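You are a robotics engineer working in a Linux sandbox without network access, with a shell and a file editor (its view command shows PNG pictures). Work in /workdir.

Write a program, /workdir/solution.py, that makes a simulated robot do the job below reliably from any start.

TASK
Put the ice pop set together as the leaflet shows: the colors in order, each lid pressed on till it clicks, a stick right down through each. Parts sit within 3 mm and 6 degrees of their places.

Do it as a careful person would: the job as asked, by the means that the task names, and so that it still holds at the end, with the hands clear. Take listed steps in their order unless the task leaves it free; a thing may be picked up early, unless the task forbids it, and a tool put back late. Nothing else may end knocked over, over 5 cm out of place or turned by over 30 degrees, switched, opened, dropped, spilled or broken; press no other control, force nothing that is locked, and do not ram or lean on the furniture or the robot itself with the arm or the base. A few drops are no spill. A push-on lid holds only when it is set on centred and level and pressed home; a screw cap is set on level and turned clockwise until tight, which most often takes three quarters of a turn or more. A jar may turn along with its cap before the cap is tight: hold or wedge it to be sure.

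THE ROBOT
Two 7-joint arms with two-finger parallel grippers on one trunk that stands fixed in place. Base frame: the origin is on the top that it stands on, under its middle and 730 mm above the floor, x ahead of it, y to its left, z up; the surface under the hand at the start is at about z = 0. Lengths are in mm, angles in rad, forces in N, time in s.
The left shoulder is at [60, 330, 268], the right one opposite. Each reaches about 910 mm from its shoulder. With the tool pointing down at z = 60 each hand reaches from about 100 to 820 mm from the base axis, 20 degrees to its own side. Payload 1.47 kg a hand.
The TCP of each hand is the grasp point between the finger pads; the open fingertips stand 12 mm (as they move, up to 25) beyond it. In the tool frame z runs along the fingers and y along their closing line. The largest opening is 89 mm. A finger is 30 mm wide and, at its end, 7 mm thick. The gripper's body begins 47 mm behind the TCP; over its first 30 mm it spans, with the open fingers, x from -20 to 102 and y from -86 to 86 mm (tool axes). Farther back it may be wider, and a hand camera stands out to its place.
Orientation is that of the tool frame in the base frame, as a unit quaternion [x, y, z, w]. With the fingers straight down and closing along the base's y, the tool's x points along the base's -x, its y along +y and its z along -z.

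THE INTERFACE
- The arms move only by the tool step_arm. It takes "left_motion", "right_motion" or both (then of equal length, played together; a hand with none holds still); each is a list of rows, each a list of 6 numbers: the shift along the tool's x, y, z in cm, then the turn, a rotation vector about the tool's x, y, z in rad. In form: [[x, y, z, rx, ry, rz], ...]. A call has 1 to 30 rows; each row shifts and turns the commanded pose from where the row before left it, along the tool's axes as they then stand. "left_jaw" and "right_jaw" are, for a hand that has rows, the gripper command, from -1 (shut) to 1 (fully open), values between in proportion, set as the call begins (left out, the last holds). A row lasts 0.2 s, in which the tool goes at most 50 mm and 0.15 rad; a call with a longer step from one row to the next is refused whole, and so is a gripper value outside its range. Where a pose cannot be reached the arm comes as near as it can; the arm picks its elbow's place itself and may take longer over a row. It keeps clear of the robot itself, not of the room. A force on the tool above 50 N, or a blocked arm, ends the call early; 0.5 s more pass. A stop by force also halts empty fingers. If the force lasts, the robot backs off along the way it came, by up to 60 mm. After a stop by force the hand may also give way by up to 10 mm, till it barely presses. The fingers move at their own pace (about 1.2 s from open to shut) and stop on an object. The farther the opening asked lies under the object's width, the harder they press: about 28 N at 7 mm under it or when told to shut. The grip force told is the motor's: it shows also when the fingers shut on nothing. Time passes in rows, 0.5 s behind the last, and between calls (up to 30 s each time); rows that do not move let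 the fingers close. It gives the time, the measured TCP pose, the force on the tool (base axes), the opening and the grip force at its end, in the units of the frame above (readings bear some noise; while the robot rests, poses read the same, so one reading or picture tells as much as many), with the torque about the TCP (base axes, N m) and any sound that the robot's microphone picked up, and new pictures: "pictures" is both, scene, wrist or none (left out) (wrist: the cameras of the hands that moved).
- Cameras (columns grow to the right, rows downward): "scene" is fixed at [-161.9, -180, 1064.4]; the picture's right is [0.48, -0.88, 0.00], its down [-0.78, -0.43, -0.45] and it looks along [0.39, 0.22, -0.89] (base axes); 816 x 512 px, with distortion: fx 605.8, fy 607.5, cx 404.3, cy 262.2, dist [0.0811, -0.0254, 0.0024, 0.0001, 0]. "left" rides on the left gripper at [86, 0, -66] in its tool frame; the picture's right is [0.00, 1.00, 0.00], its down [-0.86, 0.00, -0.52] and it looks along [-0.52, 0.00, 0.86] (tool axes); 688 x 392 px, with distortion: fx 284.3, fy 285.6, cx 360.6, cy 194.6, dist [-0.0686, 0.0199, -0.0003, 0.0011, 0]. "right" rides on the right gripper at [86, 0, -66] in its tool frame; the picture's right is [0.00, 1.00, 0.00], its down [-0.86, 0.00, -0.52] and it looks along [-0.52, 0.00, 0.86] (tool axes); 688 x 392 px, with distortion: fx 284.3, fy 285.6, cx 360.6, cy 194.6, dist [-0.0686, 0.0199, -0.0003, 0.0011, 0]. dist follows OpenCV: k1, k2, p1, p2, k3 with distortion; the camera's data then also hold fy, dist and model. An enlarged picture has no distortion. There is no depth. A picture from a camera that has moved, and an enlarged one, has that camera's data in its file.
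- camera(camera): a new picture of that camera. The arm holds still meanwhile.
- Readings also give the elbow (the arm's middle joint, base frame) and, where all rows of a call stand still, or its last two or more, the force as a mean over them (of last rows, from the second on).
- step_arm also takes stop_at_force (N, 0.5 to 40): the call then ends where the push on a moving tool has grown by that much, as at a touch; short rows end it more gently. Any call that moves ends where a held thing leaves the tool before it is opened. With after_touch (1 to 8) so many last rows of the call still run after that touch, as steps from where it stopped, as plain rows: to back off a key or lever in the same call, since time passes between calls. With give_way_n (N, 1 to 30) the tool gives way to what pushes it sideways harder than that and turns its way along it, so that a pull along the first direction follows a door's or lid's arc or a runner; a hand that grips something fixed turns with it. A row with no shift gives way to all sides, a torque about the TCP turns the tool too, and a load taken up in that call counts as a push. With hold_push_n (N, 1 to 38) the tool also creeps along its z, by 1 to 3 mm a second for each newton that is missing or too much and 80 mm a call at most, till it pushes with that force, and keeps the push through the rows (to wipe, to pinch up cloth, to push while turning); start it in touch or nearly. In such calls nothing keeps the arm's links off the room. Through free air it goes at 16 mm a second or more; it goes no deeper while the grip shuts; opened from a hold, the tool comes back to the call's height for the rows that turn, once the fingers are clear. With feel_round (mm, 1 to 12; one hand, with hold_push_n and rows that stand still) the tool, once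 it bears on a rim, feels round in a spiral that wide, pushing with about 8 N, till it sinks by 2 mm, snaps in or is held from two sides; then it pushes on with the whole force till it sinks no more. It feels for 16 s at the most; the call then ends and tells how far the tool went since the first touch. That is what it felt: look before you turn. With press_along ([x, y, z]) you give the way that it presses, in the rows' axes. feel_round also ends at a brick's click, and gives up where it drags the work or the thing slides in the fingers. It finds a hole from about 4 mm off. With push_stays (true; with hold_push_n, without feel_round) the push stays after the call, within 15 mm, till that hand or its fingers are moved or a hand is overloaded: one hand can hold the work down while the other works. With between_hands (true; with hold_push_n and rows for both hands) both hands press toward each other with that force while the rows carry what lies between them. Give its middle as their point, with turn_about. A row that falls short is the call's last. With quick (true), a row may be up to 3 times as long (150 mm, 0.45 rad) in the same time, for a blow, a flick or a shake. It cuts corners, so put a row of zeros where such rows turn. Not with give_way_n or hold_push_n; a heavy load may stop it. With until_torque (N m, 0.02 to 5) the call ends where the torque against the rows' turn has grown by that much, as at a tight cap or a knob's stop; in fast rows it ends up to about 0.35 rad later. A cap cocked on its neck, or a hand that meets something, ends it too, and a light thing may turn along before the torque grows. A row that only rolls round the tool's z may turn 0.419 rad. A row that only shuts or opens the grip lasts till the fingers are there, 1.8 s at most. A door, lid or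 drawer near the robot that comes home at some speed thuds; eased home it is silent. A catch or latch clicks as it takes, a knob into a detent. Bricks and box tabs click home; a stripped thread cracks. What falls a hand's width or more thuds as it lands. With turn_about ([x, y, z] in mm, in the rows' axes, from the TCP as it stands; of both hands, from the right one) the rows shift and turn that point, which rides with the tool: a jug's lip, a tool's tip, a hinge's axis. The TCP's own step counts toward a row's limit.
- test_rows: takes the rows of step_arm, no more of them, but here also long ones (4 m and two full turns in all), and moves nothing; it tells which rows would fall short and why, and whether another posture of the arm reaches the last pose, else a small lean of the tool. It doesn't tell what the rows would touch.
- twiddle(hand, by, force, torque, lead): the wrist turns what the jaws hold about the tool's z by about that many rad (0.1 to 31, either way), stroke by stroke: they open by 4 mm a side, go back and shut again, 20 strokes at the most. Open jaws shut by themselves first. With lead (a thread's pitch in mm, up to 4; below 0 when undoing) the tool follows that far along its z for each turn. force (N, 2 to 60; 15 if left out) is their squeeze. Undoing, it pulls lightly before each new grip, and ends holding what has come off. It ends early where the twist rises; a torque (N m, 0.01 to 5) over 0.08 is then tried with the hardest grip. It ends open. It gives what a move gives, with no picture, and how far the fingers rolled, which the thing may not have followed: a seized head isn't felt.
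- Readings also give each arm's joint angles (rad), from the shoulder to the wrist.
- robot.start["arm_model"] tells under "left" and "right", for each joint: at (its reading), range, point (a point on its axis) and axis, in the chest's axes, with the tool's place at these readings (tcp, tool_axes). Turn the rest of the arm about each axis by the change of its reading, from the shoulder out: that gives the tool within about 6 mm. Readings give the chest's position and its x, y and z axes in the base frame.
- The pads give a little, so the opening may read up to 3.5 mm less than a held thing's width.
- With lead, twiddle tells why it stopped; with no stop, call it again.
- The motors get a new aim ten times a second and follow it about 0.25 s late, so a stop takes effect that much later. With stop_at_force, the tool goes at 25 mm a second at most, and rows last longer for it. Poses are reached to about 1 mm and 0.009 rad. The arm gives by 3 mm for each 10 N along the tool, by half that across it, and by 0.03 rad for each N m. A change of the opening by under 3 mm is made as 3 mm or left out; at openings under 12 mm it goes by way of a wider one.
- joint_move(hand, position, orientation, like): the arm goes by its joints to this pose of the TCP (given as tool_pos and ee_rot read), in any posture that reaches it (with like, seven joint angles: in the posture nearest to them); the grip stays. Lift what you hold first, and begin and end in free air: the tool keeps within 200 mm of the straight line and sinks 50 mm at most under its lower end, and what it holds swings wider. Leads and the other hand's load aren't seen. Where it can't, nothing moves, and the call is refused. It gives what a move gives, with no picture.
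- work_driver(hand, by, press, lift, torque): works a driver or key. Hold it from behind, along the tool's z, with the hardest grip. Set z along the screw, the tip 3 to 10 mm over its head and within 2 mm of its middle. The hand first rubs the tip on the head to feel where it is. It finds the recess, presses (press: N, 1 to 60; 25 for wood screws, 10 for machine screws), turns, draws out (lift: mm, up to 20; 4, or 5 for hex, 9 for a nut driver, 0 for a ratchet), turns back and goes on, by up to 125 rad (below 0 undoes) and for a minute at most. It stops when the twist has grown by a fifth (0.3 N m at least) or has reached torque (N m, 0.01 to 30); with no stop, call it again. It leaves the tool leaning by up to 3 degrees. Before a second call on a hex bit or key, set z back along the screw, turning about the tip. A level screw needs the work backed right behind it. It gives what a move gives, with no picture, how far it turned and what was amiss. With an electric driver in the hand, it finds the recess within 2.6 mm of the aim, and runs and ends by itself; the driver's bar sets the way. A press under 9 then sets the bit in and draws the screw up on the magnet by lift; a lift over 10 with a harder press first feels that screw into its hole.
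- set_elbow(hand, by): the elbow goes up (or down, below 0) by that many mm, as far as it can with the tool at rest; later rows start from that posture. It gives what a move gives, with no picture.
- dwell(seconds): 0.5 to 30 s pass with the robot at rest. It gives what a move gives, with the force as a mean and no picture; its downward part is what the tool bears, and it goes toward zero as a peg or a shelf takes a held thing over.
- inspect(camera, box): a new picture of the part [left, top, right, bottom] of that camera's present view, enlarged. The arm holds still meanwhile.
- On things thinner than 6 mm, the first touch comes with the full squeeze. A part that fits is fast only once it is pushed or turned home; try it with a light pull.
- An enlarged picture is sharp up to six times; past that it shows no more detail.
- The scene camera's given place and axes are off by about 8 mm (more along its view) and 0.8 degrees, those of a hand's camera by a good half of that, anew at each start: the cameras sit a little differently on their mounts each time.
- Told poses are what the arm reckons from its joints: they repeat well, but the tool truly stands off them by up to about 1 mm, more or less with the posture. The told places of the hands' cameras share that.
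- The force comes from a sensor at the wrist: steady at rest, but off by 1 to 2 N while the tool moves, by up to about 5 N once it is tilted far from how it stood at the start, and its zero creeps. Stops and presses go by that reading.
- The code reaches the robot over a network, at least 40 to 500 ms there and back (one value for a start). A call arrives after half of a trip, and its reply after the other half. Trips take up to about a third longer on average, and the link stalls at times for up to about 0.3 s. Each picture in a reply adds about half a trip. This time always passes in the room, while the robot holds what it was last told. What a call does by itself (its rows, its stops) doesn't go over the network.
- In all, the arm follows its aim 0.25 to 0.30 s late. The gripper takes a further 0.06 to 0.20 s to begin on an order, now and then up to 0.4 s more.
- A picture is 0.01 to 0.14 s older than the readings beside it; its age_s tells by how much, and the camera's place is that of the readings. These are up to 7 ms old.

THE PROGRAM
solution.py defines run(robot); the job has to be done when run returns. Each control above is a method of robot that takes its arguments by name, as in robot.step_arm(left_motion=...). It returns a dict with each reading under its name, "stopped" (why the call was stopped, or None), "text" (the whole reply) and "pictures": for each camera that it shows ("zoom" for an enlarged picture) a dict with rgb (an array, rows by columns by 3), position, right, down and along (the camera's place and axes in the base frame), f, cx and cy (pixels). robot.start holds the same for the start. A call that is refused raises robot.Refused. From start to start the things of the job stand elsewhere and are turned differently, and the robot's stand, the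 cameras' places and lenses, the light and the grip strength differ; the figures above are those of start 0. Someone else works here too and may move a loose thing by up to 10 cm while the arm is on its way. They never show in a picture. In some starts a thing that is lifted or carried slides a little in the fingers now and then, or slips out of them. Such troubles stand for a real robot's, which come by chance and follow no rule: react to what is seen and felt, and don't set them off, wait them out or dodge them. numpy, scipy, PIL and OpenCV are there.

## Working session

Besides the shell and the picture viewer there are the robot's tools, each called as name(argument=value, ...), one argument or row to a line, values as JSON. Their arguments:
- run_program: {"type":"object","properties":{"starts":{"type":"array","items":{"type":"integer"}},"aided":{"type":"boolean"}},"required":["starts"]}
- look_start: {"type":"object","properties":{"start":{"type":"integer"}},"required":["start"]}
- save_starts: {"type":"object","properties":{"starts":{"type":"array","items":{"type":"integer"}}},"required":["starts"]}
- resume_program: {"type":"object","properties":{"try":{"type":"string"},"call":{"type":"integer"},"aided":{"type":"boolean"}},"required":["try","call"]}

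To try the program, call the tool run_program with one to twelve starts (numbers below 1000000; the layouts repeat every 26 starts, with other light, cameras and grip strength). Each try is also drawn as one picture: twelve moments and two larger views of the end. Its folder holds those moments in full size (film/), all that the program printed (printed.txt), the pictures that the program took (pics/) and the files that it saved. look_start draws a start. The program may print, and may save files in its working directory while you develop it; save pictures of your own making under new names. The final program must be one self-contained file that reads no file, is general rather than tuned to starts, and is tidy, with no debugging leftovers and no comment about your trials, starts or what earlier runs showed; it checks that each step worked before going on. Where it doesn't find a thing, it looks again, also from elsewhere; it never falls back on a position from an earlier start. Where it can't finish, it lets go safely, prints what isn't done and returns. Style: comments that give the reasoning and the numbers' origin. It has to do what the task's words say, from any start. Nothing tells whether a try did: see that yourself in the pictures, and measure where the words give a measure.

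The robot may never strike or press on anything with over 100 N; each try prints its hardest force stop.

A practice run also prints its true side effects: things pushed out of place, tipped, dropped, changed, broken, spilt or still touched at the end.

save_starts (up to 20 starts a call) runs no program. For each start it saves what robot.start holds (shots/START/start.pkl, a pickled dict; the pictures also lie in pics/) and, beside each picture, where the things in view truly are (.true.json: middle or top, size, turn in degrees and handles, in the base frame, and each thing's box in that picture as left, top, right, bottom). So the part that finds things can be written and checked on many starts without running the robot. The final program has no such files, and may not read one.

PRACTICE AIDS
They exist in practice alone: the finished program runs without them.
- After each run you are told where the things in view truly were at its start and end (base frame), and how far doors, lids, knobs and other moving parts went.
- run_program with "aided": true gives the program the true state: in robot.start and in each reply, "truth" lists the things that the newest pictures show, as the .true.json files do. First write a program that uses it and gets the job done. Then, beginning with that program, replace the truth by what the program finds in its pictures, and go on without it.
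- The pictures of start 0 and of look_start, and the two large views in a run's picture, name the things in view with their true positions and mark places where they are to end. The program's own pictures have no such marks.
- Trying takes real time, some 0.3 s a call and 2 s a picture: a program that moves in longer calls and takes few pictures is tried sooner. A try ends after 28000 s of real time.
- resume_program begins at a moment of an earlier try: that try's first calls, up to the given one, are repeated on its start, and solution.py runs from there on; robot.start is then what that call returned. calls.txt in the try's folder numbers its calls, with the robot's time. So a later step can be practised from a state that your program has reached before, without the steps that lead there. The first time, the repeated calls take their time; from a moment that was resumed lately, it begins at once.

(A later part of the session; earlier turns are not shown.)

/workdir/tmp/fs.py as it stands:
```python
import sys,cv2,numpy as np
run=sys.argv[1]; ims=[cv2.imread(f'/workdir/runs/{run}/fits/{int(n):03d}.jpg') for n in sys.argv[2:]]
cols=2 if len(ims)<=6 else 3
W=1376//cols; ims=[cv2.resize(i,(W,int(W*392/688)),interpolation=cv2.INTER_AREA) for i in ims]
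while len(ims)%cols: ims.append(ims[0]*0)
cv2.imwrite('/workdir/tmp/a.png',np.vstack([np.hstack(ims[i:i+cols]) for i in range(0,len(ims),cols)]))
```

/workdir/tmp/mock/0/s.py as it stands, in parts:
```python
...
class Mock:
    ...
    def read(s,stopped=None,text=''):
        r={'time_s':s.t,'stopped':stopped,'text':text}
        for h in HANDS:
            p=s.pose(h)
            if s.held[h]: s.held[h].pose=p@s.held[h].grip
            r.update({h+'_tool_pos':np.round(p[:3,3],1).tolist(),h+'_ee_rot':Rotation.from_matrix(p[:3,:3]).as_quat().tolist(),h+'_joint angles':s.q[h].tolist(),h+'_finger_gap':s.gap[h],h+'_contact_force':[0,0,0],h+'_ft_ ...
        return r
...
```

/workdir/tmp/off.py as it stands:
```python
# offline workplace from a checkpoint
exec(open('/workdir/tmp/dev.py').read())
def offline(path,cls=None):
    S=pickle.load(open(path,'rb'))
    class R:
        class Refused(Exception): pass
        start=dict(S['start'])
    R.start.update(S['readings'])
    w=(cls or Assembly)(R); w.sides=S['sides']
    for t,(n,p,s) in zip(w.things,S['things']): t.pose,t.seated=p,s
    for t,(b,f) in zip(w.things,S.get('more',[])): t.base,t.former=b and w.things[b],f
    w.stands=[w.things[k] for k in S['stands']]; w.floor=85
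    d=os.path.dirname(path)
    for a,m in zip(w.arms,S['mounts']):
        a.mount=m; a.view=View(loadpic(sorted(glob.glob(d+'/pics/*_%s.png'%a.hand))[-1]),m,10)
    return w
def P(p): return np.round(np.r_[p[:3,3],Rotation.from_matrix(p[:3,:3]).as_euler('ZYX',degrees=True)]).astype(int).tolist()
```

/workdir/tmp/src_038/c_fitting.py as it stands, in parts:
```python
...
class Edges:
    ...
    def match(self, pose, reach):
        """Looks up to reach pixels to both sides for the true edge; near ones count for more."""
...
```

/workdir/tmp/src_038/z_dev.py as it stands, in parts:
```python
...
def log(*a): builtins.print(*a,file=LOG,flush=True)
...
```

```bash
cd /workdir && grep -n "PLAN\|TROUBLE\|identify\|Error\|Blocked" runs/040_start36/log.txt | cut -c1-200 | tail -62; ls runs/040_start36/fits | tail -3
```

```text
927:TROUBLE INJECT 356 -196 151
930:TROUBLE the yellow lid slipped out of the hand
942:identify yellow lid 0.87 1.00 [356.1, -196.7, 104.5, 150.7, 12.3, -180.0]
945:PLAN yellow lid left tilt 20 width 44.30 cost 47.17 relay [355.4, -197.2, 118.9, -46.0, -31.8, -176.3] [200.0, -161.0, 32.5, 90.0, 20.0, 180.0]
985:TROUBLE in place the yellow lid does not go into its place
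1014:TROUBLE the yellow lid does not lie in the hand as it should
1040:identify yellow lid 0.84 0.97 [195.3, -177.1, 23.5, 120.1, 40.0, 180.0]
1053:identify yellow lid 0.88 0.97 [197.1, -182.8, 0.0, -0.1, 0.0, -0.0]
1055:PLAN yellow lid left tilt 0 width 16 cost 5.07  [197.1, -182.8, 37.5, -75.1, -0.0, 180.0] [356.5, -146.4, 128.5, -90.3, 0.0, -180.0]
1117:PLAN green lid right tilt -30 width 16 cost 15.01 relay [225.1, -411.5, 41.6, -30.0, 30.0, -180.0] [200.8, -149.2, 41.6, 45.0, 30.0, 180.0]
1161:PLAN green lid left tilt 0 width 16 cost 0.57  [199.7, -149.4, 37.5, -75.2, 0.0, 180.0] [356.0, -196.1, 128.5, -90.6, 0.0, 180.0]
1225:PLAN purple lid right tilt -30 width 16 cost 22.52 relay [131.7, -433.9, 41.6, -60.0, 30.0, -180.0] [290.6, -421.0, 41.6, -60.0, 30.0, 180.0]
1269:PLAN purple lid right tilt 0 width 16 cost 10.71  [290.1, -419.5, 37.5, -45.1, 0.0, -180.0] [355.8, -245.4, 128.5, -91.2, -0.0, 180.0]
1328:PLAN stick right tilt 0 width 6 cost 0.25  [438.4, -542.7, 139.7, -81.0, -0.0, -180.0] [356.5, -46.0, 158.7, -60.9, -0.0, 180.0]
1369:PLAN stick right tilt 0 width 6 cost 0.24  [432.7, -507.2, 139.7, -81.0, -0.0, -180.0] [355.8, -95.6, 158.7, -60.6, 0.0, 180.0]
1387:TROUBLE INJECT 452 -385 227
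1390:TROUBLE the stick slipped out of the hand
1402:identify stick 0.66 0.48 [424.3, -516.9, 56.7, 90.8, 30.6, 0.0]
1413:identify stick 0.62 1.00 [425.9, -468.2, 5.1, -133.5, 4.3, 0.0]
1415:PLAN stick right tilt 0 width 6 cost 14.28  [418.9, -475.5, 139.4, -148.5, 4.2, 178.9] [355.8, -95.6, 158.7, -105.6, -0.0, 180.0]
1452:PLAN stick right tilt 0 width 6 cost 0.39  [427.1, -471.6, 139.7, -81.0, -0.0, -180.0] [357.3, -145.3, 158.7, -105.3, 0.0, 180.0]
1473:TROUBLE the fingers did not shut on the stick as they should
1477:PLAN stick right tilt 0 width 6 cost 3.72  [415.9, -472.0, 139.3, 84.0, -0.4, 175.7] [357.3, -145.3, 158.7, -30.3, 0.0, 180.0]
1498:TROUBLE the fingers did not shut on the stick as they should
1502:PLAN stick right tilt 0 width 6 cost 6.85  [421.1, -472.5, 139.5, 114.0, 1.0, 176.9] [357.3, -145.3, 158.7, 134.7, -0.0, -180.0]
1524:TROUBLE the fingers did not shut on the stick as they should
1528:PLAN stick right tilt -15 width 6 cost 15.50  [420.9, -464.4, 142.3, 97.8, 14.8, 175.4] [359.7, -145.3, 161.7, 179.7, 15.0, 180.0]
1549:TROUBLE the fingers did not shut on the stick as they should
1553:PLAN stick right tilt 0 width 6 cost 11.56  [435.6, -459.6, 138.4, -51.2, -3.9, -173.2] [357.3, -145.3, 158.7, 134.7, -0.0, -180.0]
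1576:TROUBLE the fingers did not shut on the stick as they should
1580:PLAN stick right tilt 0 width 6 cost 9.02  [442.7, -446.2, 138.9, -20.9, -6.3, -179.2] [357.3, -145.3, 158.7, -0.3, 0.0, -180.0]
1603:TROUBLE the fingers did not shut on the stick as they should
1607:PLAN stick right tilt 0 width 6 cost 14.84  [440.9, -416.8, 139.1, 9.0, -5.3, -179.8] [357.3, -145.3, 158.7, 29.7, 0.0, -180.0]
1622:TROUBLE the fingers did not shut on the stick as they should
1626:PLAN stick right tilt 0 width 6 cost 12.54  [436.6, -428.6, 139.0, -156.1, 5.8, 180.0] [357.3, -145.3, 158.7, 59.7, 0.0, -180.0]
1664:PLAN stick right tilt 0 width 6 cost 0.42  [421.4, -436.0, 139.7, 99.0, 0.0, 180.0] [354.9, -195.3, 158.7, 44.5, 0.0, 180.0]
1708:PLAN stick right tilt 0 width 6 cost 0.03  [415.8, -400.5, 139.7, 9.0, -0.0, 180.0] [356.4, -244.7, 158.7, 43.7, -0.0, -180.0]
1731:TROUBLE the stick is not where it was
1765:identify stick 0.39 0.60 [86.7, 492.1, 3.0, 0.1, 90.0, 0.0]
1774:identify stick 0.44 0.27 [122.2, 487.3, 3.0, -179.7, 90.0, 0.0]
1776:PLAN stick left tilt 45 width 6 cost 15.70  [104.1, 487.2, 28.9, -179.7, -45.0, 180.0] [334.4, -231.2, 140.8, 148.7, 45.0, 180.0]
1799:TROUBLE the fingers did not shut on the stick as they should
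1803:PLAN stick left tilt 45 width 6 cost 16.13  [99.5, 475.3, 28.9, 180.0, -45.0, -180.0] [334.4, -231.2, 140.8, 148.7, 45.0, 180.0]
1825:TROUBLE the fingers did not shut on the stick as they should
1829:PLAN stick left tilt 45 width 6 cost 14.80  [105.9, 506.8, 28.9, 179.8, -45.0, 180.0] [334.4, -231.2, 140.8, 148.7, 45.0, 180.0]
1852:TROUBLE the fingers did not shut on the stick as they should
1856:PLAN stick left tilt 45 width 6 cost 15.43  [106.1, 493.2, 28.9, 179.9, -45.0, -180.0] [334.4, -231.2, 140.8, 148.7, 45.0, 180.0]
1885:TROUBLE the fingers did not shut on the stick as they should
1889:PLAN stick left tilt 45 width 6 cost 14.76  [105.0, 507.4, 28.9, 179.8, -45.0, -180.0] [334.4, -231.2, 140.8, 148.7, 45.0, 180.0]
1912:TROUBLE the fingers did not shut on the stick as they should
1916:PLAN stick left tilt 45 width 6 cost 15.39  [104.6, 493.4, 28.9, 179.9, -45.0, -180.0] [334.4, -231.2, 140.8, 148.7, 45.0, 180.0]
1940:TROUBLE the fingers did not shut on the stick as they should
1944:PLAN stick left tilt 45 width 6 cost 14.65  [98.3, 507.4, 28.9, 179.8, -45.0, -180.0] [334.4, -231.2, 140.8, 148.7, 45.0, 180.0]
1966:TROUBLE the fingers did not shut on the stick as they should
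1970:PLAN stick left tilt 45 width 6 cost 15.34  [101.1, 493.4, 28.9, 180.0, -45.0, -180.0] [334.4, -231.2, 140.8, 148.7, 45.0, 180.0]
1993:TROUBLE the fingers did not shut on the stick as they should
1997:PLAN stick left tilt 45 width 6 cost 14.73  [100.9, 506.7, 28.9, 179.9, -45.0, -180.0] [334.4, -231.2, 140.8, 148.7, 45.0, 180.0]
2021:TROUBLE the fingers did not shut on the stick as they should
2025:PLAN stick left tilt 45 width 6 cost 14.76  [103.6, 507.1, 28.9, 179.9, -45.0, -180.0] [334.4, -231.2, 140.8, 148.7, 45.0, 180.0]
2049:TROUBLE the fingers did not shut on the stick as they should
2053:PLAN stick left tilt 45 width 6 cost 15.43  [105.8, 493.3, 28.9, -180.0, -45.0, -180.0] [334.4, -231.2, 140.8, 148.7, 45.0, 180.0]
2083:TROUBLE the fingers did not shut on the stick as they should
241.jpg
242.jpg
243.jpg
```

```bash
cd /workdir && cat src/g_survey.py
```

```text
# ---------------------------------------------------------------------------------------------
# Finding the set
# ---------------------------------------------------------------------------------------------

HEADROOM = 330.0        # a hand this high clears the leaflet, the tallest thing on the table
RACK_TOP = 160.0        # of the sticks in the finished set
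FOUND = 0.32            # support: a thing in plain view has 0.5 or more, a lit patch about 0.2


class Survey(Workplace):
    """Knows the parts of the set and finds them on the table."""

    def __init__(self, robot):
        super().__init__(robot)
        self.board = Thing("leaflet", BOARD, "paper")
        self.tray = Thing("tray", TRAY, "teal")
        self.block = Thing("stick block", BLOCK, "brown")
        self.plate = Thing("rack plate", PLATE, "white")
        self.stands = [Thing("stand", STAND, "white") for _ in range(2)]
        self.molds = [Thing(colour + " mold", MOLD, colour) for colour in COLOURS]
        self.lids = [Thing(colour + " lid", LID, colour) for colour in COLOURS]
        self.sticks = [Thing("stick", STICK, "wood") for _ in COLOURS]
        for k, stick in enumerate(self.sticks):
            stick.base, stick.offset = self.block, frame((STICK_PITCH * (k - 2), 0, BLOCK_HOLE_FLOOR))
        # Large things come first: once found, they no longer confuse the search for the others.
        self.things = [self.board, self.tray, self.block, *self.sticks, self.plate, *self.molds,
                       *self.lids, *self.stands]
        self.cells = np.array(list(itertools.product(range(-240, 900, 60), range(-780, 781, 60), [20])), float)

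    def find_everything(self):
        views = []
        for arm in self.arms:
            arm.view = View(self.robot.start["pictures"][arm.hand], arm.mount, arm.gap, robot=self.links(arm), arm=arm)
            views.append(arm.view)
        for arm in self.arms:
            self.glide(arm, shifted(arm.pose, max(HEADROOM + 30 - arm.pose[2, 3], 0) * UP), gap=LOOKING_GAP,
                       pause=5)
            views.append(self.look(arm))
        self.sides = find_table(views)
        self.floor = HEADROOM - 50      # until the leaflet is found, it might be anywhere
        interest = np.ones(len(self.cells))
        for arm in self.arms:
            views += self.look_further(interest, [arm], 4)
            self.sides = find_table(views) or self.sides
        views = views[2:]
        self.identify(views, self.things)
        self.search(views, interest, [self.board, self.tray, self.plate])
        self.floor = STICK_LENGTH + 10
        for arm in self.arms[::-1]:
            self.calibrate(arm)
        # The same pictures show more once the cameras' true places are known.
        for view in views:
            view.remount(view.arm.mount)
        for thing in self.things:
            thing.pose = None
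        self.search(views, interest, self.things)
        self.floor = 0.0

    def look_further(self, interest, arms, count=1):
        """Takes those pictures from above that show the most of the table's cells of interest,
        and lowers the interest in what they show."""
        shoulders = np.array([arm.kinematics.shoulder for arm in self.arms])
        wanted = np.linalg.norm(self.cells[:, None, :2] - shoulders[:, :2], axis=2).min(1) < 780
        wanted &= self.overhang(self.cells) == 0
        fixed = Solids(self.fixed + [self.board] * (self.board.pose is not None))
        options, shows = [], []
        for arm in arms:
            foot = arm.kinematics.shoulder * (1, 1, 0)
            bearings = np.sign(foot[1]) * np.arange(-120, 91, 15)
            poses = [tool_down(carry(frame(foot, bearing), (radius, 0, HEADROOM + 45)), bearing + turn, 31)
                     for bearing in bearings for radius in (260, 400, 540) for turn in (90, 180, 270)]
            for pose, joints in zip(*self.stations(arm, poses)):
                if pose[1, 3] * np.sign(foot[1]) > -120:      # the far side is the other arm's
                    view = arm.view.from_tool(pose)
                    shown = unit(self.cells - view.eye)[:, 2] ** 4 * wanted
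                    shown[shown < 0.1] = 0
                    shown[shown > 0] *= view.sees(self.cells[shown > 0], fixed, 50)
                    options.append((arm, pose, joints))
                    shows.append(shown)
        chosen = []
        while options and len(chosen) < count:
            chosen.append((np.array(shows) @ interest).argmax())
            interest *= 1 - 0.8 * shows[chosen[-1]]
            shows[chosen[-1]] = 0 * interest
        views = []
        for arm, pose, _ in sorted((options[k] for k in chosen),
                                   key=lambda option: abs(option[2][0] - 2.5)):
            try:
                self.go(arm, pose)
            except Blocked:
                continue
            if arm.gap > LOOKING_GAP + 5:
                self.set_jaws(arm, LOOKING_GAP)
            views.append(self.look(arm))
        return views

    def search(self, views, interest, things):
        """Looks for those of the things that have no pose, in more pictures if need be."""
        for attempt in range(7):
            for place in self.identify(views, things):
                interest += 0.3 * self.around(place)
            missing = [thing.name for thing in things if thing.pose is None]
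            if not missing:
                return
            if attempt < 6:
                views += self.look_further(interest, [arm for arm in self.arms if not arm.load], 2)
        raise Trouble("not found: " + ", ".join(missing))

    def find_again(self, thing):
        """Looks for a thing that has been moved or dropped, first near where it was. One that
        stood in the tray or the block may have gone along with that."""
        interest = 0.02 + self.around(thing.middle)
        floor, self.floor = self.floor, RACK_TOP + 10
        try:
            views = self.look_further(interest, [arm for arm in self.arms if not arm.load], 3)
            for sought in filter(None, (thing.base, thing)):
                if sought is not thing and self.confirm(views, sought):
                    continue
                group = [sought] + [rider for rider in self.things if rider.base is sought]
                before = [member.pose for member in group]
                for member, pose in zip(group, before):
                    member.pose, member.former, member.offset = None, pose, inverse(before[0]) @ pose
                try:
                    self.search(views, interest, [sought])
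                    if sought.shape in FALLEN:
                        self.look_closely(sought)
                finally:
                    # What stands where it stood, in the tray or the block, keeps its finer measure.
                    moved = sought.pose is not None and (
                        (sought is thing and not thing.base) or distance(sought.pose, before[0]) > 6
                        or lean_of(sought.pose) > 10)
                    for member, pose in zip(group, before) if not moved else ():
                        member.pose = pose
                if moved:
                    sought.base, sought.seated = None, False
                    return
        finally:
            self.floor = floor

    def confirm(self, views, thing):
        """Whether the views show the thing where it is thought to be."""
        pose, share = fit(views, thing, Solids(self.known(thing)), (3, 3, 0, 0, 0, 1))
        note("confirm", thing.name, share, pose)
        return share > 0.35 and distance(pose, thing.pose) < 6

    def look_closely(self, part):
        """Enlarged pictures from several sides tell better how a fallen part lies."""
        for arm in sorted(self.arms, key=lambda arm: np.linalg.norm(arm.kinematics.shoulder - part.middle)):
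            if not arm.load and (views := self.circle(arm, part)):
                part.former, part.pose = part.pose, None
                self.identify(views, [part])
                part.pose = part.former if part.pose is None else part.pose
                return

    def around(self, place):
        """A weight for each cell, which falls off beyond the 100 mm that things get moved by."""
        return np.exp(-(np.linalg.norm((self.cells - place)[:, :2], axis=1) / 130) ** 2)

    def overhang(self, points):
        """How far the points are beyond the table's edges; 0 over the table."""
        beyond = np.maximum(np.linalg.norm(points[..., :2], axis=-1) - 1000, 0)
        for normal, place, seen in self.sides:
            beyond = np.maximum(beyond, points @ normal - place - (0 if seen else 300))
        return beyond

    def identify(self, views, things):
        """Gives those of the things a pose that the views show well enough. Returns the places
        where they show one faintly."""
        doubtful = []
        for thing in things:
            if thing.pose is not None:
                continue
            astray = thing.former is not None and thing.shape in FALLEN
            leans = [BOARD_LEAN if thing is self.board else 0] * (thing.shape is not STICK)
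            search = Search(views, thing, self.known(thing), self.overhang)
            score, pose = max(map(search.on_the_table, leans + (FALLEN[thing.shape] if astray else [])),
                              key=lambda pair: pair[0], default=(0, None))
            resting = True
            # With more freedom any pose fits a little better, so a propped one must fit clearly better.
            if astray and (propped := search.anywhere())[0] > score + 0.07:
                note("propped", round(score, 2), pose)
                (score, pose), resting = propped, False
            score = 0 if pose is None else search.support(pose)
            if score > FOUND:
                found, others = thing.at(pose), Solids(self.known(thing))
                about = frame(found.middle, yaw_of(pose))
                turn = 3 * (bool(thing.shape.period) or astray)
                pose, share = fit(views, found, others, (4, 4, 0, 0, 0, turn), about)
                balls = load_balls(thing.shape, pose)
                alone = (Solids(others.things + self.fixed).distance(balls[:, :3]) > balls[:, 3] + 8).all()
                if astray and not (alone and resting):
                    # A silhouette hardly shows whether one side rests on the tray's rim; the edges do.
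                    arms = carry(inverse(about) @ found.pose, thing.shape.corners)
                    turns = [min(np.degrees(5 / np.linalg.norm(np.delete(arms, k, 1), axis=1).max()), 10) for k in range(3)]
                    free = fit(views, found, others, (3, 3, 4, *turns), about)
                    note("free fit", share, free[1], free[0])
                    if free[1] > share + 0.12 * resting:
                        pose, share = free
                if astray and alone:
                    pose = shifted(pose, -carry(pose, thing.shape.corners)[:, 2].min() * UP)
                thing.pose = restated(thing.shape, pose)
                note("identify", thing.name, round(score, 2), round(float(share), 2), thing.pose)
            elif score > FOUND / 2:
                note("not identified", thing.name, round(score, 2), pose)
                doubtful.append(thing.at(pose).middle)
            if thing in (self.tray, self.block) and thing.pose is not None:
                if thing.former is not None and thing.pose[:3, 0] @ thing.former[:3, 0] < 0:
                    thing.pose = thing.pose @ frame(yaw=180)
                for rider in self.things:
                    if rider.base is thing:
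                        rider.pose = thing.pose @ rider.offset
        return doubtful

    def circle(self, arm, thing):
        """Enlarged pictures of a thing, with what stands in it, from up to four unlike sides;
        none if the hand cannot get to three."""
        if arm.gap > LOOKING_GAP + 5:
            self.set_jaws(arm, LOOKING_GAP)
        group = [thing] + [rider for rider in self.things if rider.base is thing]
        corners = np.vstack([carry(member.pose, member.shape.corners) for member in group])
        poses = []
        for yaw, tilt, reach in itertools.product(range(0, 360, 20), (0, 25), (200, 260, 340)):
            camera = tool_down((0, 0, 0), yaw, tilt) @ TOOL_TO_CAMERA
            # The fingers are below the picture's middle, so the part goes above it.
            poses.append(tool_down(corners.mean(0) - carry(camera, (0, -0.2 * reach, reach)), yaw, tilt))
        poses, joints = self.stations(arm, poses)
        others = Solids(self.known(*group) + self.fixed)
        points = carry(thing.pose, list(itertools.product(
            *(np.linspace(low, high, 3 + int((high - low) / 35))[1:-1]
              for low, high in zip(thing.shape.low, thing.shape.high)))))
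        view = arm.view.with_gap(arm.gap)
        merit = np.array([view.from_tool(pose).sees(points, others, 8).mean() for pose in poses])
        merit = (merit > 0.6) * (merit - poses[:, 2, 3] / 1000)
        turns = Rotation.from_matrix(poses[:, :3, :3]) if len(poses) else []
        chosen, unlike = [], np.ones(len(poses))
        while len(chosen) < 4 and (merit * unlike > 0.1).any():
            chosen.append((merit * unlike).argmax())
            unlike = np.minimum(unlike, (turns * turns[int(chosen[-1])].inv()).magnitude() / np.pi)
        views = []
        for k in sorted(chosen, key=lambda k: joints[k, 6]) if len(chosen) > 2 else ():
            try:
                self.go(arm, poses[k])
            except Blocked:
                continue
            views += filter(None, [self.zoom(arm, corners, 15)])
        return views if len(views) > 2 else []

    def calibrate(self, arm):
        """Finds where the camera truly sits, from pictures of one part from unlike sides. The
        plate's long crisp edges serve best; the tray does where the plate is hard to get at."""
        for thing in (self.plate, self.tray, self.plate, self.tray):
            if views := self.circle(arm, thing):
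                pose, share, mount = fit(views, thing, Solids(self.known(thing) + self.fixed),
                                         (10, 10, 0.7, 0.1, 0.1, 2), mount=arm.mount)
                note("calibrate", arm.hand, thing.name, len(views), round(float(share), 2), pose, mount)
                if share > 0.6:
                    arm.mount, thing.pose = mount, pose
                    return
        raise Trouble(f"the {arm.hand} camera could not be calibrated")
```

```bash
cd /workdir && sed -n 1387,1500p runs/040_start36/log.txt | grep -v "^   #.*\(joint\|step_\)" | cut -c1-170; sed -n 1708,1800p runs/040_start36/log.txt | grep -v "^   #.*\(joint\|step_\)" | cut -c1-170
```

```text
TROUBLE INJECT 452 -385 227
TROUBLE the stick slipped out of the hand
   #1002 camera right 
   #1005 camera right 
   #1008 camera right 
propped 0.43 [448.2, -572.4, 3.0, 99.7, 90.0, 0.0]
free fit 0.40 0.48 [424.3, -516.9, 56.7, 103.6, 29.9, 6.5]
identify stick 0.66 0.48 [424.3, -516.9, 56.7, 90.8, 30.6, 0.0]
   #1011 inspect right [234, 52, 484, 194]
   #1014 inspect right [285, 95, 414, 168]
   #1017 inspect right [167, 39, 545, 254]
   #1020 inspect right [265, 81, 479, 203]
propped 0.39 [424.8, -496.6, 3.0, 102.0, 90.0, 0.0]
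free fit 0.36 1.00 [425.9, -468.2, 5.1, -20.1, -1.7, 4.0]
identify stick 0.62 1.00 [425.9, -468.2, 5.1, -133.5, 4.3, 0.0]
CHECKPOINT 1020 stick t 1618.5 cpu 175
PLAN stick right tilt 0 width 6 cost 14.28  [418.9, -475.5, 139.4, -148.5, 4.2, 178.9] [355.8, -95.6, 158.7, -105.6, -0.0, 180.0]
vantage [-50.0, -70.0, 0.0] 0.10 36.42
   #1024 inspect right [141, 37, 316, 137]
measure stick share 0.98 pose [425.6, -467.5, 5.1, -133.5, 4.3, -0.2] change [-0.4, -0.3, 0.0, 0.0, -0.0, -0.2]
      fit picture 150
test_rows every row is in reach
vantage [0.0, 0.0, 0.0] 0.85 34.84
   #1033 inspect right [282, 84, 436, 172]
measure orange lid share 0.91 pose [357.3, -95.7, 91.0, 29.4, 0.0, 0.0] change [1.2, -0.8, 0.0, 0.0, -0.0, 0.0]
      fit picture 151
vantage [0.0, 70.0, 0.0] 0.90 40.00
   #1036 inspect right [166, 122, 545, 338]
measure stick share 1.00 pose [423.3, -114.0, 149.9, -90.6, 0.2, 0.2] change [0.0, 0.5, -0.0, -0.0, 0.2, -0.0]
      fit picture 152
test_rows every row is in reach
touch stick off [0.72, 0.27, 0.46]
   #1045 inspect right [241, 105, 471, 235]
measure stick share 0.98 pose [358.0, -95.0, 24.0, -90.6, 0.0, -0.3] change [-0.3, 0.3, 0.0, -0.0, 0.0, -0.3]
      fit picture 153
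placed stick off seat [1.0, 0.3, 0.0, -120.1, 0.0, -0.3] in tray [-49.8, 1.4, 24.0, 0.1, 0.0, -0.3]
CHECKPOINT 1045 stick t 1657.1 cpu 176
PLAN stick right tilt 0 width 6 cost 0.39  [427.1, -471.6, 139.7, -81.0, -0.0, -180.0] [357.3, -145.3, 158.7, -105.3, 0.0, 180.0]
vantage [0.0, -70.0, 0.0] 0.40 40.00
   #1049 inspect right [140, 103, 369, 233]
measure stick share 0.54 pose [408.2, -472.7, 5.0, 99.0, 0.4, -0.7] change [2.8, 20.6, -0.0, -0.0, 0.4, -0.7]
      fit picture 154
measure stick share 0.36 pose [422.2, -468.3, 5.1, 99.0, -1.2, 1.3] change [1.2, 1.3, 0.0, -0.0, -1.2, 1.3]
      fit picture 155
test_rows every row is in reach
   #1053 inspect right [213, 111, 503, 276]
measure stick share 0.50 pose [425.9, -472.0, 5.4, 99.0, 0.7, -4.2] change [-1.4, -9.4, 0.0, -0.0, 0.3, -3.5]
      fit picture 156
measure stick share 0.34 pose [402.4, -474.6, 4.9, 99.0, 0.4, 0.2] change [-0.9, 3.7, -0.1, 0.0, 0.0, 1.0]
      fit picture 157
TROUBLE the fingers did not shut on the stick as they should
CHECKPOINT 1059 stick t 1674.8 cpu 177
PLAN stick right tilt 0 width 6 cost 3.72  [415.9, -472.0, 139.3, 84.0, -0.4, 175.7] [357.3, -145.3, 158.7, -30.3, 0.0, 180.0]
vantage [0.0, 0.0, 0.0] 0.50 37.19
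   #1063 inspect right [235, 102, 464, 232]
measure stick share 0.62 pose [433.1, -480.6, 5.0, 99.0, 0.9, -4.1] change [-9.1, -6.2, 0.0, 0.0, 0.2, 0.2]
      fit picture 158
measure stick share 0.53 pose [425.6, -472.9, 5.1, 99.0, 0.8, -4.4] change [-0.5, 0.9, 0.0, -0.0, 0.1, -0.2]
      fit picture 159
test_rows every row is in reach
   #1067 inspect right [208, 110, 496, 274]
measure stick share 0.57 pose [428.7, -471.8, 4.8, 99.0, 0.2, -3.2] change [7.7, 1.1, -0.0, -0.0, -0.7, 0.8]
      fit picture 160
measure stick share 0.46 pose [427.9, -479.8, 4.8, 99.0, 0.6, -3.0] change [0.9, 2.6, -0.0, -0.0, -0.3, 1.1]
      fit picture 161
TROUBLE the fingers did not shut on the stick as they should
PLAN stick right tilt 0 width 6 cost 0.03  [415.8, -400.5, 139.7, 9.0, -0.0, 180.0] [356.4, -244.7, 158.7, 43.7, -0.0, -180.0]
vantage [0.0, 0.0, 0.0] 0.50 37.50
   #1204 inspect right [241, 101, 472, 232]
measure stick share 0.27 pose [416.0, -395.5, 5.0, 99.0, -1.1, -0.1] change [2.3, -0.8, -0.0, 0.0, -1.1, -0.1]
      fit picture 190
measure stick share 0.25 pose [415.0, -395.6, 5.0, 99.0, -1.2, -0.0] change [2.1, 0.1, 0.0, 0.0, -1.2, -0.0]
      fit picture 191
vantage [35.0, 0.0, 50.0] 0.41 40.00
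   #1207 inspect right [263, 122, 452, 229]
measure stick share 0.26 pose [416.2, -395.1, 5.0, 99.0, -1.3, -0.0] change [2.1, -1.3, -0.0, 0.0, -1.3, -0.0]
      fit picture 192
measure stick share 0.24 pose [414.9, -395.2, 5.1, 99.0, -1.6, 0.0] change [1.6, 0.0, 0.0, -0.0, -1.6, 0.0]
      fit picture 193
vantage [0.0, -70.0, 0.0] 0.40 40.00
   #1210 inspect right [138, 102, 368, 232]
measure stick share 0.20 pose [411.4, -397.4, 5.3, 99.1, 2.5, 2.8] change [9.6, -2.8, 0.0, 0.1, 2.5, 2.8]
      fit picture 194
measure stick share 0.13 pose [416.9, -398.8, 5.0, 99.0, -0.5, -0.4] change [0.4, -0.5, -0.0, 0.0, -0.5, -0.4]
      fit picture 195
TROUBLE the stick is not where it was
   #1217 camera right 
   #1220 camera right 
   #1223 camera right 
confirm stick block 0.83 [425.7, -469.5, 0.0, 98.5, -0.0, -0.0]
propped 0.31 [751.1, -565.1, 3.0, 90.0, 90.0, 0.0]
not identified stick 0.20 [-49.3, -601.4, 60.8, -36.0, 60.0, 1.2]
   #1226 camera right 
   #1229 camera right 
not identified stick 0.32 [751.1, -565.1, 3.0, 90.0, 90.0, 0.0]
   #1235 camera left 
   #1240 camera right 
not identified stick 0.27 [124.4, 480.5, 3.0, 177.6, 90.0, 0.0]
   #1244 camera left 
   #1247 camera left 
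identify stick 0.39 0.60 [86.7, 492.1, 3.0, 0.1, 90.0, 0.0]
   #1250 inspect left [284, 99, 434, 183]
   #1253 inspect left [234, 67, 482, 208]
   #1256 inspect left [284, 99, 433, 183]
   #1259 inspect left [229, 68, 487, 214]
identify stick 0.44 0.27 [122.2, 487.3, 3.0, -179.7, 90.0, 0.0]
CHECKPOINT 1259 stick t 1948.7 cpu 198
PLAN stick left tilt 45 width 6 cost 15.70  [104.1, 487.2, 28.9, -179.7, -45.0, 180.0] [334.4, -231.2, 140.8, 148.7, 45.0, 180.0]
vantage [0.0, 0.0, 0.0] 0.85 26.24
   #1263 inspect left [181, 133, 538, 336]
measure stick share 0.44 pose [-18.8, 486.9, 3.0, 0.0, 90.0, 0.0] change [-6.1, 0.0, 0.0, -0.3, 0.0, -0.0]
      fit picture 196
measure stick share 0.44 pose [-12.6, 486.9, 3.0, 0.0, 90.0, 0.0] change [0.1, -0.0, 0.0, -0.3, 0.0, -0.0]
      fit picture 197
test_rows every row is in reach
   #1267 inspect left [69, 55, 648, 385]
measure stick share 0.54 pose [-17.3, 475.4, 3.0, -0.0, 90.0, 0.0] change [1.5, -11.6, 0.0, -0.1, 0.0, -0.0]
      fit picture 198
measure stick share 0.43 pose [-18.7, 486.8, 3.0, 0.0, 90.0, 0.0] change [0.1, -0.1, 0.0, -0.0, 0.0, -0.0]
      fit picture 199
TROUBLE the fingers did not shut on the stick as they should
```

```bash
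cd /workdir && python tmp/fs.py 040_start36 150 154 156 190 196 198; cp tmp/a.png tmp/a1.png; grep -n "step_\|joint" runs/040_start36/log.txt | awk -F'#' '{split($2,a," "); if (a[1]>=985 && a[1]<=1000) print}' | cut -c1-150
```

```text
1377:   #986 t=1568.2 joint r [429.3, -505.3, 201.1] F [0.0, -0.3, -0.8] gap 21.9 q [-0.5, -0.17, 0.06, 2.3, 0.01, 1.01, 0.96]   
1379:   #988 t=1570.6 step_ r [431.9, -504.4, 170.2] F [0.0, -0.6, -0.6] gap 21.9 q [-0.5, -0.12, 0.06, 2.35, -0.0, 0.91, 0.98]   
1380:   #989 t=1571.9 step_ r [431.3, -504.6, 171.3] F [0.0, -0.3, -0.8] gap 21.9 q [-0.5, -0.12, 0.06, 2.35, 0.0, 0.92, 0.97]   
1381:   #990 t=1574.0 step_ r [429.9, -505.8, 139.3] F [-0.3, -0.6, -1.2] gap 21.9 q [-0.5, -0.08, 0.06, 2.4, 0.0, 0.81, 0.97] {'stop_at_force': 5.0} 
1382:   #991 t=1575.7 step_ r [430.0, -505.8, 139.1] F [0.2, -0.5, -1.2] gap 5.9 q [-0.5, -0.08, 0.05, 2.4, 0.0, 0.81, 0.97] {'right_jaw': -1.0}  
1383:   #992 t=1578.1 step_ r [430.1, -505.8, 238.9] F [0.1, -0.5, -1.2] gap 5.9 q [-0.49, -0.21, 0.04, 2.23, 0.01, 1.12, 0.96]   
1385:   #993 t=1579.6 joint r [425.4, -504.1, 298.1] F [0.1, -0.6, -1.3] gap 5.9 q [-0.49, -0.25, 0.04, 2.1, 0.01, 1.29, 0.96]   
1386:   #994 t=1581.5 joint r [453.6, -385.7, 294.4] F [-0.1, -0.4, -0.8] gap 5.9 q [-0.17, -0.27, 0.03, 2.13, 0.0, 1.28, 1.17]   
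1388:   #995 t=1583.8 step_ r [453.4, -384.7, 294.4] F [-0.3, -0.4, -0.9] gap 14.9 q [-0.17, -0.27, 0.03, 2.13, 0.0, 1.28, 1.17] {'right_jaw': -0.6644
1389:   #996 t=1586.5 step_ r [453.3, -384.8, 294.3] F [-0.3, -0.3, -0.9] gap 0.0 q [-0.17, -0.27, 0.03, 2.13, 0.0, 1.28, 1.17] {'right_jaw': -1.0}  [
1391:   #997 t=1588.0 step_ r [453.1, -384.6, 295.1] F [0.0, -0.4, -0.9] gap 10.0 q [-0.17, -0.28, 0.03, 2.13, 0.0, 1.29, 1.17] {'right_jaw': -0.77477
1392:   #998 t=1589.2 step_ r [453.1, -384.7, 295.1] F [-0.2, -0.5, -1.0] gap 10.0 q [-0.17, -0.28, 0.03, 2.13, 0.0, 1.29, 1.17]   
1393:   #999 t=1591.8 joint r [310.9, -262.6, 435.0] F [0.1, -0.3, -0.8] gap 10.0 q [0.26, -1.13, 0.0, 2.43, 0.0, 1.3, -0.0]   
1394:   #1000 t=1592.9 joint r [311.4, -262.6, 375.1] F [0.0, -0.1, -1.1] gap 10.0 q [0.26, -1.23, 0.0, 2.64, 0.01, 1.19, -0.01]   
```

View /workdir/tmp/a1.png

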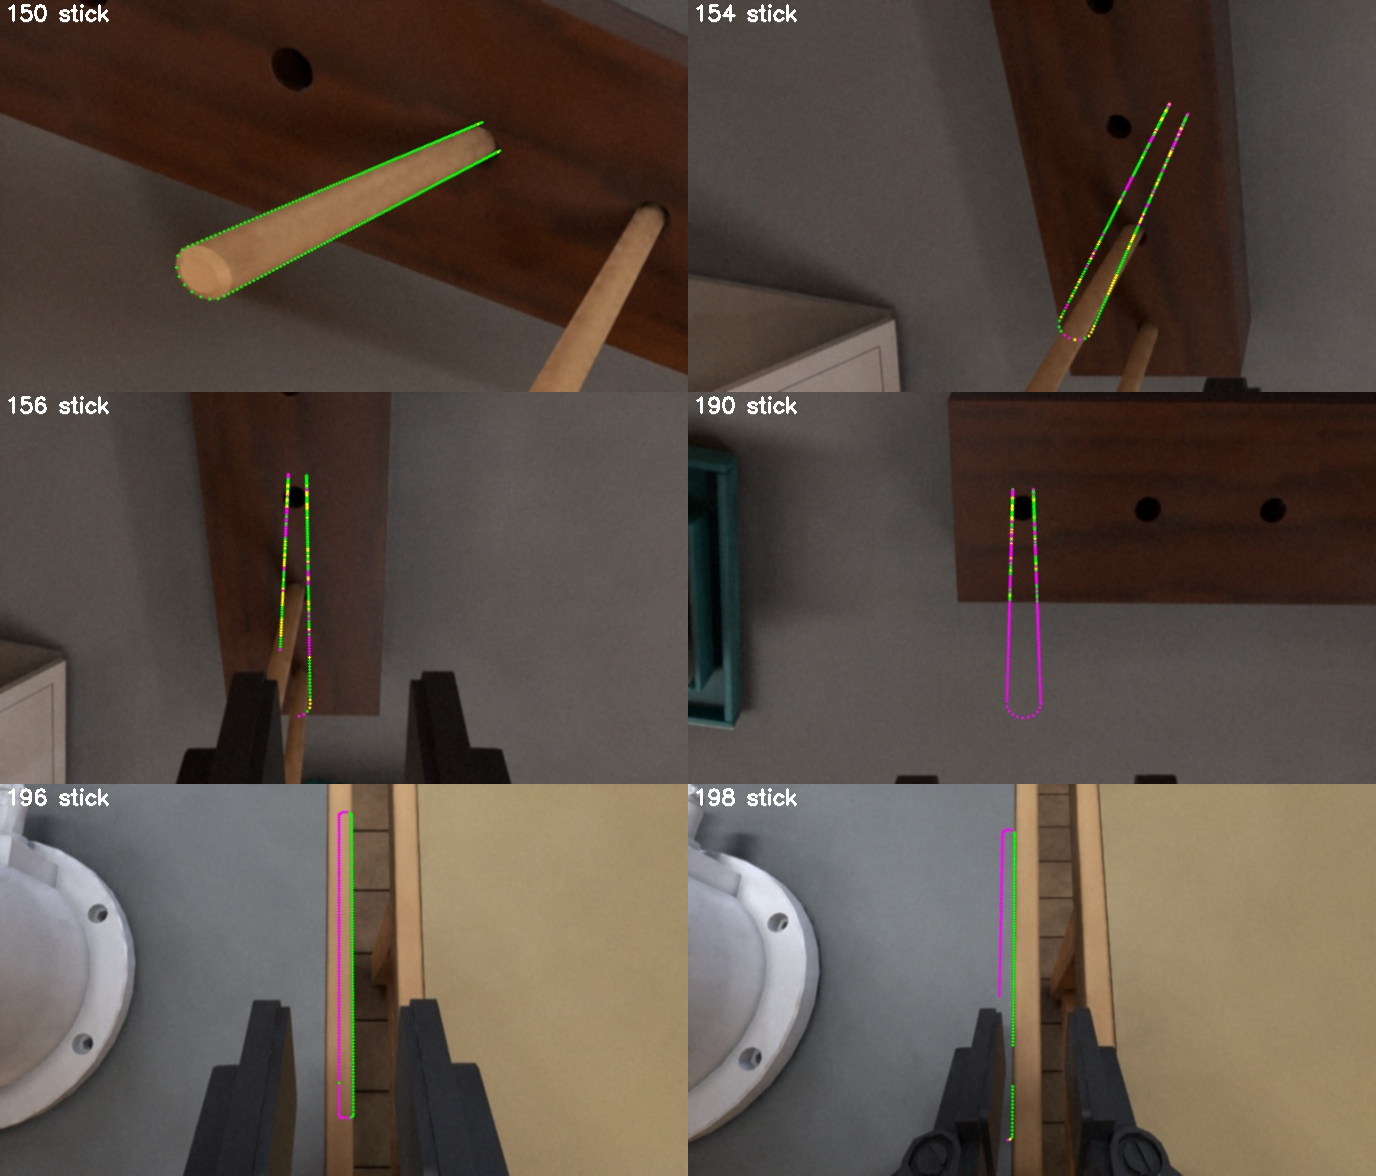

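```bash
cd /workdir && sed -n 1469,1502p runs/040_start37/log.txt | grep -v "^   #.*\(joint\|step_\)" | cut -c1-170; ls runs/040_start37/pics/*.png | tail -22 | tr '\n' ' '; cat tmp/simplan.py | head -40
```

```text
TROUBLE INJECT 280 -24 167
TROUBLE the green lid slipped out of the hand
   #1122 camera left 
   #1131 camera right 
   #1134 camera right 
free fit 0.42 0.42 [265.3, -49.9, 21.8, 178.8, 44.0, 176.4]
identify green lid 0.54 0.42 [265.2, -51.4, 23.5, -177.2, 40.0, 180.0]
   #1137 inspect right [300, 97, 421, 165]
   #1140 inspect right [293, 100, 422, 173]
   #1143 inspect right [305, 105, 418, 169]
   #1146 inspect right [298, 97, 428, 170]
free fit 0.10 0.77 [273.4, -56.8, 29.6, -0.3, 60.5, -136.6]
identify green lid 0.69 0.77 [273.4, -56.8, 29.6, -47.7, 69.1, -180.0]
CHECKPOINT 1146 green lid t 2123.3 cpu 212
PLAN purple lid right tilt 0 width 16 cost 7.09  [321.5, -367.6, 37.5, -165.0, -0.0, -180.0] [224.1, 51.0, 128.5, -81.1, 0.0, 180.0]
runs/040_start37/pics/869_left.png runs/040_start37/pics/872_left.png runs/040_start37/pics/880_right.png runs/040_start37/pics/883_zoom.png runs/040_start37/pics/886_zoom.png runs/040_start37/pics/889_zoom.png runs/040_start37/pics/892_zoom.png runs/040_start37/pics/901_zoom.png runs/040_start37/pics/905_zoom.png runs/040_start37/pics/912_left.png runs/040_start37/pics/915_left.png runs/040_start37/pics/918_left.png runs/040_start37/pics/927_zoom.png runs/040_start37/pics/930_zoom.png runs/040_start37/pics/933_zoom.png runs/040_start37/pics/936_zoom.png runs/040_start37/pics/945_zoom.png runs/040_start37/pics/949_zoom.png runs/040_start37/pics/956_zoom.png runs/040_start37/pics/965_zoom.png runs/040_start37/pics/974_zoom.png runs/040_start37/pics/992_left.png # plays the planner through a job, without the robot; simplan.py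 CP [seed...]
exec(open('/workdir/tmp/off.py').read())
def short(n): n=n.split(); return n[0][0]+n[1][0].upper() if len(n)>1 else n[0][2]
def teleport(w,arm,pose,gap=None):
    j=arm.kinematics.solve(pose)[0][0]; w.readings[arm.hand+'_joint angles']=j.tolist(); w.readings[arm.hand+'_tool_pos']=pose[:3,3].tolist(); w.readings[arm.hand+'_ee_rot']=Rotation.from_matrix(pose[:3,:3]).as_quat().tolist()
    if gap is not None: w.readings[arm.hand+'_finger_gap']=gap
def kinematic(w):
    def turn_joints(arm,pose,like):
        teleport(w,arm,pose); w.readings[arm.hand+'_joint angles']=like.tolist()
        if arm.load: arm.load.pose=pose@arm.load.grip
        return True
    w.turn_joints=turn_joints
def do_move(w,part,plan,travel):
    arm=plan.arm; g=plan.grip; part.pose=plan.start
    if travel:
        tips=lowest_point(plan.pick,g.width); hover=max(top_of(part)+36-tips,CRUISE+10-tips); up=way_up(plan.pick,g.slant)
        w.readings[arm.hand+'_finger_gap']=g.opening
        w.go(arm,shifted(plan.pick,hover*up)); teleport(w,arm,shifted(plan.pick,CRUISE*up),g.width)
        part.grip=inverse(plan.pick)@part.pose; arm.load=part
        try: w.go(arm,shifted(plan.place,plan.seat.rise*UP))
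        except Blocked: arm.load=None; part.pose=plan.start; raise
        arm.load=None
    part.pose=plan.seat.pose; part.seated=bool(plan.seat.supports); part.base=None
    if travel: teleport(w,arm,shifted(plan.place,max(max(top_of(part)+35,CRUISE+10)-lowest_point(plan.place,g.width+10),0)*UP))
def play(w,travel=True,until=None):
    out=[]; kinematic(w); w.stands.sort(key=lambda stand: carry(inverse(w.tray.pose), stand.middle)[0]); worst=0
    for n in range(45):
        to_do=w.still_to_do()
        if not to_do or (until and until.seated): break
        t=time.time()
        try: part,plan=w.next_move(to_do)
        except Trouble as e: out.append('FAIL %s %s'%(e,P(to_do[0][0].pose))); break
        worst=max(worst,time.time()-t)
        out.append('%s%s%s%s'%(short(part.name),'<>'[plan.arm.hand=='right'],plan.grip.tilt or '','~'*(not plan.seat.supports)))
        try: do_move(w,part,plan,travel)
        except Blocked as e: out.append('[%s]'%e); w.failed.append((plan.arm,plan.pick))
    else: out.append('LOOP')
    return ' '.join(out)+' (%.0fs)'%worst
if __name__=='__main__':
    for r in sys.argv[1:]:
```

```bash
cd /workdir && cat src/d_finding.py; cat > tmp/shares.py <<'E'
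import glob,re,collections,numpy as np
D=collections.defaultdict(list)
for d in sorted(glob.glob('/workdir/runs/03[5-9]*')+glob.glob('/workdir/runs/04*')):
    try: L=open(d+'/log.txt').read().split('\n')
    except: continue
    cur=None
    for l in L+['end']:
        m=re.match(r'measure (.*) share (\S+) pose \[(.*)\] change',l)
        if m:
            k=m.group(1).split()[-1]; p=[float(x) for x in m.group(3).split(',')]
            if cur: cur=(k,max(cur[1],float(m.group(2))),cur[2],p)
            else: cur=(k,float(m.group(2)),d[-11:],p)
        elif 'fit picture' in l: last=l.split()[-1]
        elif cur: D[cur[0]].append(cur[1:]+(last,)); cur=None
for k,v in D.items():
    s=np.array([x[0] for x in v]); print(k,len(s),np.histogram(s,np.arange(0,1.11,.1))[0])
print([(x[0],x[1],x[3],round(x[2][2])) for x in D['stick'] if .3<x[0]<.8 and '040_start36' not in x[1]])
E
python tmp/shares.py
```

```text
# ---------------------------------------------------------------------------------------------
# Finding: patches of a part's paint suggest places, and its silhouette in all views decides
# ---------------------------------------------------------------------------------------------

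class Search:
    """Looks for one thing in some views. What the known things cover tells nothing either way,
    unless its paint shows there: it may stand in front of them, or lie on them."""

    def __init__(self, views, thing, known, overhang):
        self.thing, self.overhang = thing, overhang
        # The robot and the leaflet may pass for any paint, and blurred warm colours for wood.
        alike = (None, "paper", thing.paint, *(COLOURS[:3] if thing.paint == "wood" else ()))
        self.views = []
        for view in views:
            free, paint = view.clear.copy(), view.likeness(thing.paint)
            for other in known + view.robot:
                if view.window(other):
                    covered = view.draw(Shape(other.shape.pieces), other.pose)
                    covered = cv2.dilate(covered, np.ones((3, 3)), iterations=int(view.focal[0] / 400) + 2) > 0
                    if thing.shape in FALLEN and other.paint not in alike:
                        covered &= paint < 0.5
                    if thing.paint == "white" and other.shape is TRAY:
                        covered |= cv2.dilate(view.draw(STRIP_AND_LABELS, other.pose), np.ones((5, 5))) > 0
                    free &= ~covered
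            self.views.append((view, free, paint * free))

    def overlap(self, pose, views=None):
        """The share that silhouette and paint have in common; less where little of it shows, or
        where it would stand out over the table's edge."""
        shape, common, joint = self.thing.shape, 0.0, 0.0
        for view, free, paint in self.views if views is None else views:
            window = view.window(self.thing.at(pose), grow=0.6 if shape is BOARD else 0.2)
            if window:
                part = np.s_[window[1]:window[3], window[0]:window[2]]
                drawn = view.draw(shape, pose, window) * free[part]
                lit = shape.lit if lean_of(pose) < 45 else None
                due = drawn if lit is None else drawn * np.maximum(view.draw(lit, pose, window), 0.05 + 0.15 * paint[part])
                corners = (lit if lit and shape is STAND else shape).corners
                whole = cv2.contourArea(cv2.convexHull(view.project(carry(pose, corners)).astype(np.float32))) + 1
                common += (due * paint[part]).sum() / whole
                joint += (due + (1 - drawn) * paint[part]).sum() / whole
        overhang = self.overhang(carry(pose, shape.corners[::1 + len(shape.corners) // 20])).max()
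        return common / (joint + 0.3) / (1 + (overhang / 100) ** 2)

    def support(self, pose):
        """Like the overlap, but half of it counts without the view that helps most, since a lit
        patch can fool any one view."""
        without = min(self.overlap(pose, self.views[:k] + self.views[k + 1:]) for k in range(len(self.views)))
        return (self.overlap(pose) + without) / 2

    def patches(self):
        """Each view's patches of the paint that are of about the right size, by their middle pixels."""
        shape = self.thing.shape
        for entry in self.views:
            view, _, paint = entry
            patches = cv2.morphologyEx((paint > 0.5).astype(np.uint8), cv2.MORPH_CLOSE, np.ones((5, 5)))
            _, _, stats, centres = cv2.connectedComponentsWithStats(patches)
            for area, centre in zip(stats[1:, cv2.CC_STAT_AREA], centres[1:]):
                size = area / (shape.radius * view.scale_at(view.onto(centre, 20)[0])) ** 2
                if (0.015 if shape is STICK else 0.08) < size < 6:
                    yield entry, centre

    def guess(self, entry, at, lean):
        """The pose with its middle there and that lean that best explains this one view."""
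        shape = self.thing.shape
        turns = np.arange(0, 360 if lean % 180 else shape.period or 1, 6 if shape is STICK else 15)
        return max((frame(at, turn, lean) @ frame(-shape.middle) for turn in turns),
                   key=lambda pose: self.overlap(pose, [entry]))

    def on_the_table(self, lean):
        """(overlap, pose) of the likeliest place where it rests on the table with that lean."""
        height = carry(self.thing.shape.lying(lean), self.thing.shape.middle)[2]
        places = [(entry, entry[0].onto(centre, height)[0]) for entry, centre in self.patches()]
        guesses = [self.guess(entry, at, lean) for entry, at in places if not self.overhang(at)]
        if self.thing.shape is not BOARD:
            return self.best(guesses, 4)
        # A picture shows only a part of the leaflet, which hardly tells where it faces.
        middles = [frame(carry(guess, BOARD.middle)) for guess in guesses]
        return self.best([middle @ frame(yaw=turn) @ inverse(middle) @ guess
                          for middle, guess in zip(middles, guesses) for turn in range(0, 360, 45)], 12)

    def anywhere(self):
        """The same, but it may lean on other things or lie on them. The other views tell how far
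        along its ray a patch is."""
        blurred = [(view, cv2.GaussianBlur(paint, (0, 0), 4 * view.focal[0] / 300)) for view, _, paint in self.views]
        places = []
        for entry, centre in self.patches():
            ray = entry[0].onto([centre] * 26, np.arange(3, 133, 5))
            support = sum(sample(paint, view.project(ray)[None])[0] for view, paint in blurred)
            at = np.average(ray, 0, np.exp(8 * support))
            if not self.overhang(at):
                places.append((support.max(), entry, at))
        places.sort(key=lambda place: -place[0])
        leans = range(0, 91, 15) if self.thing.shape in (STICK, PLATE) else range(0, 181, 20)
        return self.best([self.thing.former] + [self.guess(entry, at, lean) for _, entry, at in places[:6]
                                                for lean in leans], 7, propped=True)

    def best(self, guesses, count, propped=False):
        """Polishes so many of the best guesses that are unlike each other."""
        found = []
        for score, pose in sorted(((self.overlap(pose), pose) for pose in guesses), key=lambda pair: -pair[0]):
            if len(found) < count and score > 0.1 and all(
                    distance(pose, other) > 20 or angle_between(pose, other) > 30 for _, other in found):
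                found.append(self.polish(pose, propped))
        return max((pair for pair in found if not self.overhang(pair[1][:3, 3])), key=lambda pair: pair[0],
                   default=(0, None))

    def polish(self, pose, propped):
        """Slides and turns it on the table, and if propped also along and round its own axes, in
        ever smaller steps."""
        shape = self.thing.shape
        score = self.overlap(pose)
        sliding = [0, 1, 5] if shape.period or lean_of(pose) > 10 else [0, 1]
        step = max(shape.radius / 3, 12.0)
        while step > 1 - 0.5 * propped:
            steps = np.diag([step] * 3 + [np.degrees(step / shape.radius)] * 3)
            own = pose @ frame(shape.middle)
            level = frame(own[:3, 3], yaw_of(pose))
            moves = [(level, steps[k]) for k in sliding] + [(own, change) for change in steps] * propped
            trials = [about @ screw(sign * change) @ inverse(about) @ pose for about, change in moves for sign in (-1, 1)]
            trials = [shifted(trial, max(-carry(trial, shape.corners)[:, 2].min(), 0) * UP) for trial in trials]
            better, moved = max(((self.overlap(trial), trial) for trial in trials), key=lambda pair: pair[0])
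            if better > score + 1e-3:
                score, pose = better, moved
            else:
                step /= 2
        return score, pose
stand 382 [  0   0   3   0   0   1   6  43 189 138   2]
tray 72 [ 0  0  0  0  0  0  0  2  5 22 43]
plate 279 [  1   0   0   0   0   6  18  35  43 147  29]
mold 864 [ 11   4   1   0   0   0   1  41 191 566  49]
lid 1155 [  3   1  12  16   7  10  22  53 211 772  48]
stick 545 [  2   0   3   0   8  20  16   3   9 216 268]
[(0.4, '036_start22', '87', 24), (0.75, '036_start24', '90', 5), (0.7, '036_start25', '89', 5), (0.66, '036_start25', '94', 5), (0.55, '/037_start0', '109', 5), (0.74, '037_start12', '103', 5), (0.64, '037_start22', '111', 5), (0.68, '037_start22', '117', 5), (0.61, '040_start40', '127', 5)]
```

```bash
cd /workdir && cat > tmp/mont.py <<'E'
import sys,cv2,numpy as np
ims=[cv2.imread(p) for p in sys.argv[1:]]
cols=2 if len(ims)<=6 else 3
W=1200//cols; ims=[cv2.resize(i,(W,int(W*392/688)),interpolation=cv2.INTER_AREA) for i in ims]
while len(ims)%cols: ims.append(ims[0]*0)
cv2.imwrite('/workdir/tmp/a.png',np.vstack([np.hstack(ims[i:i+cols]) for i in range(0,len(ims),cols)]))
E
python tmp/mont.py $(ls runs/040_start37/pics/11[34]*_zoom.png | tail -4) runs/036_start22/fits/087.jpg runs/037_start0/fits/109.jpg
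```

```text
(no output)
```

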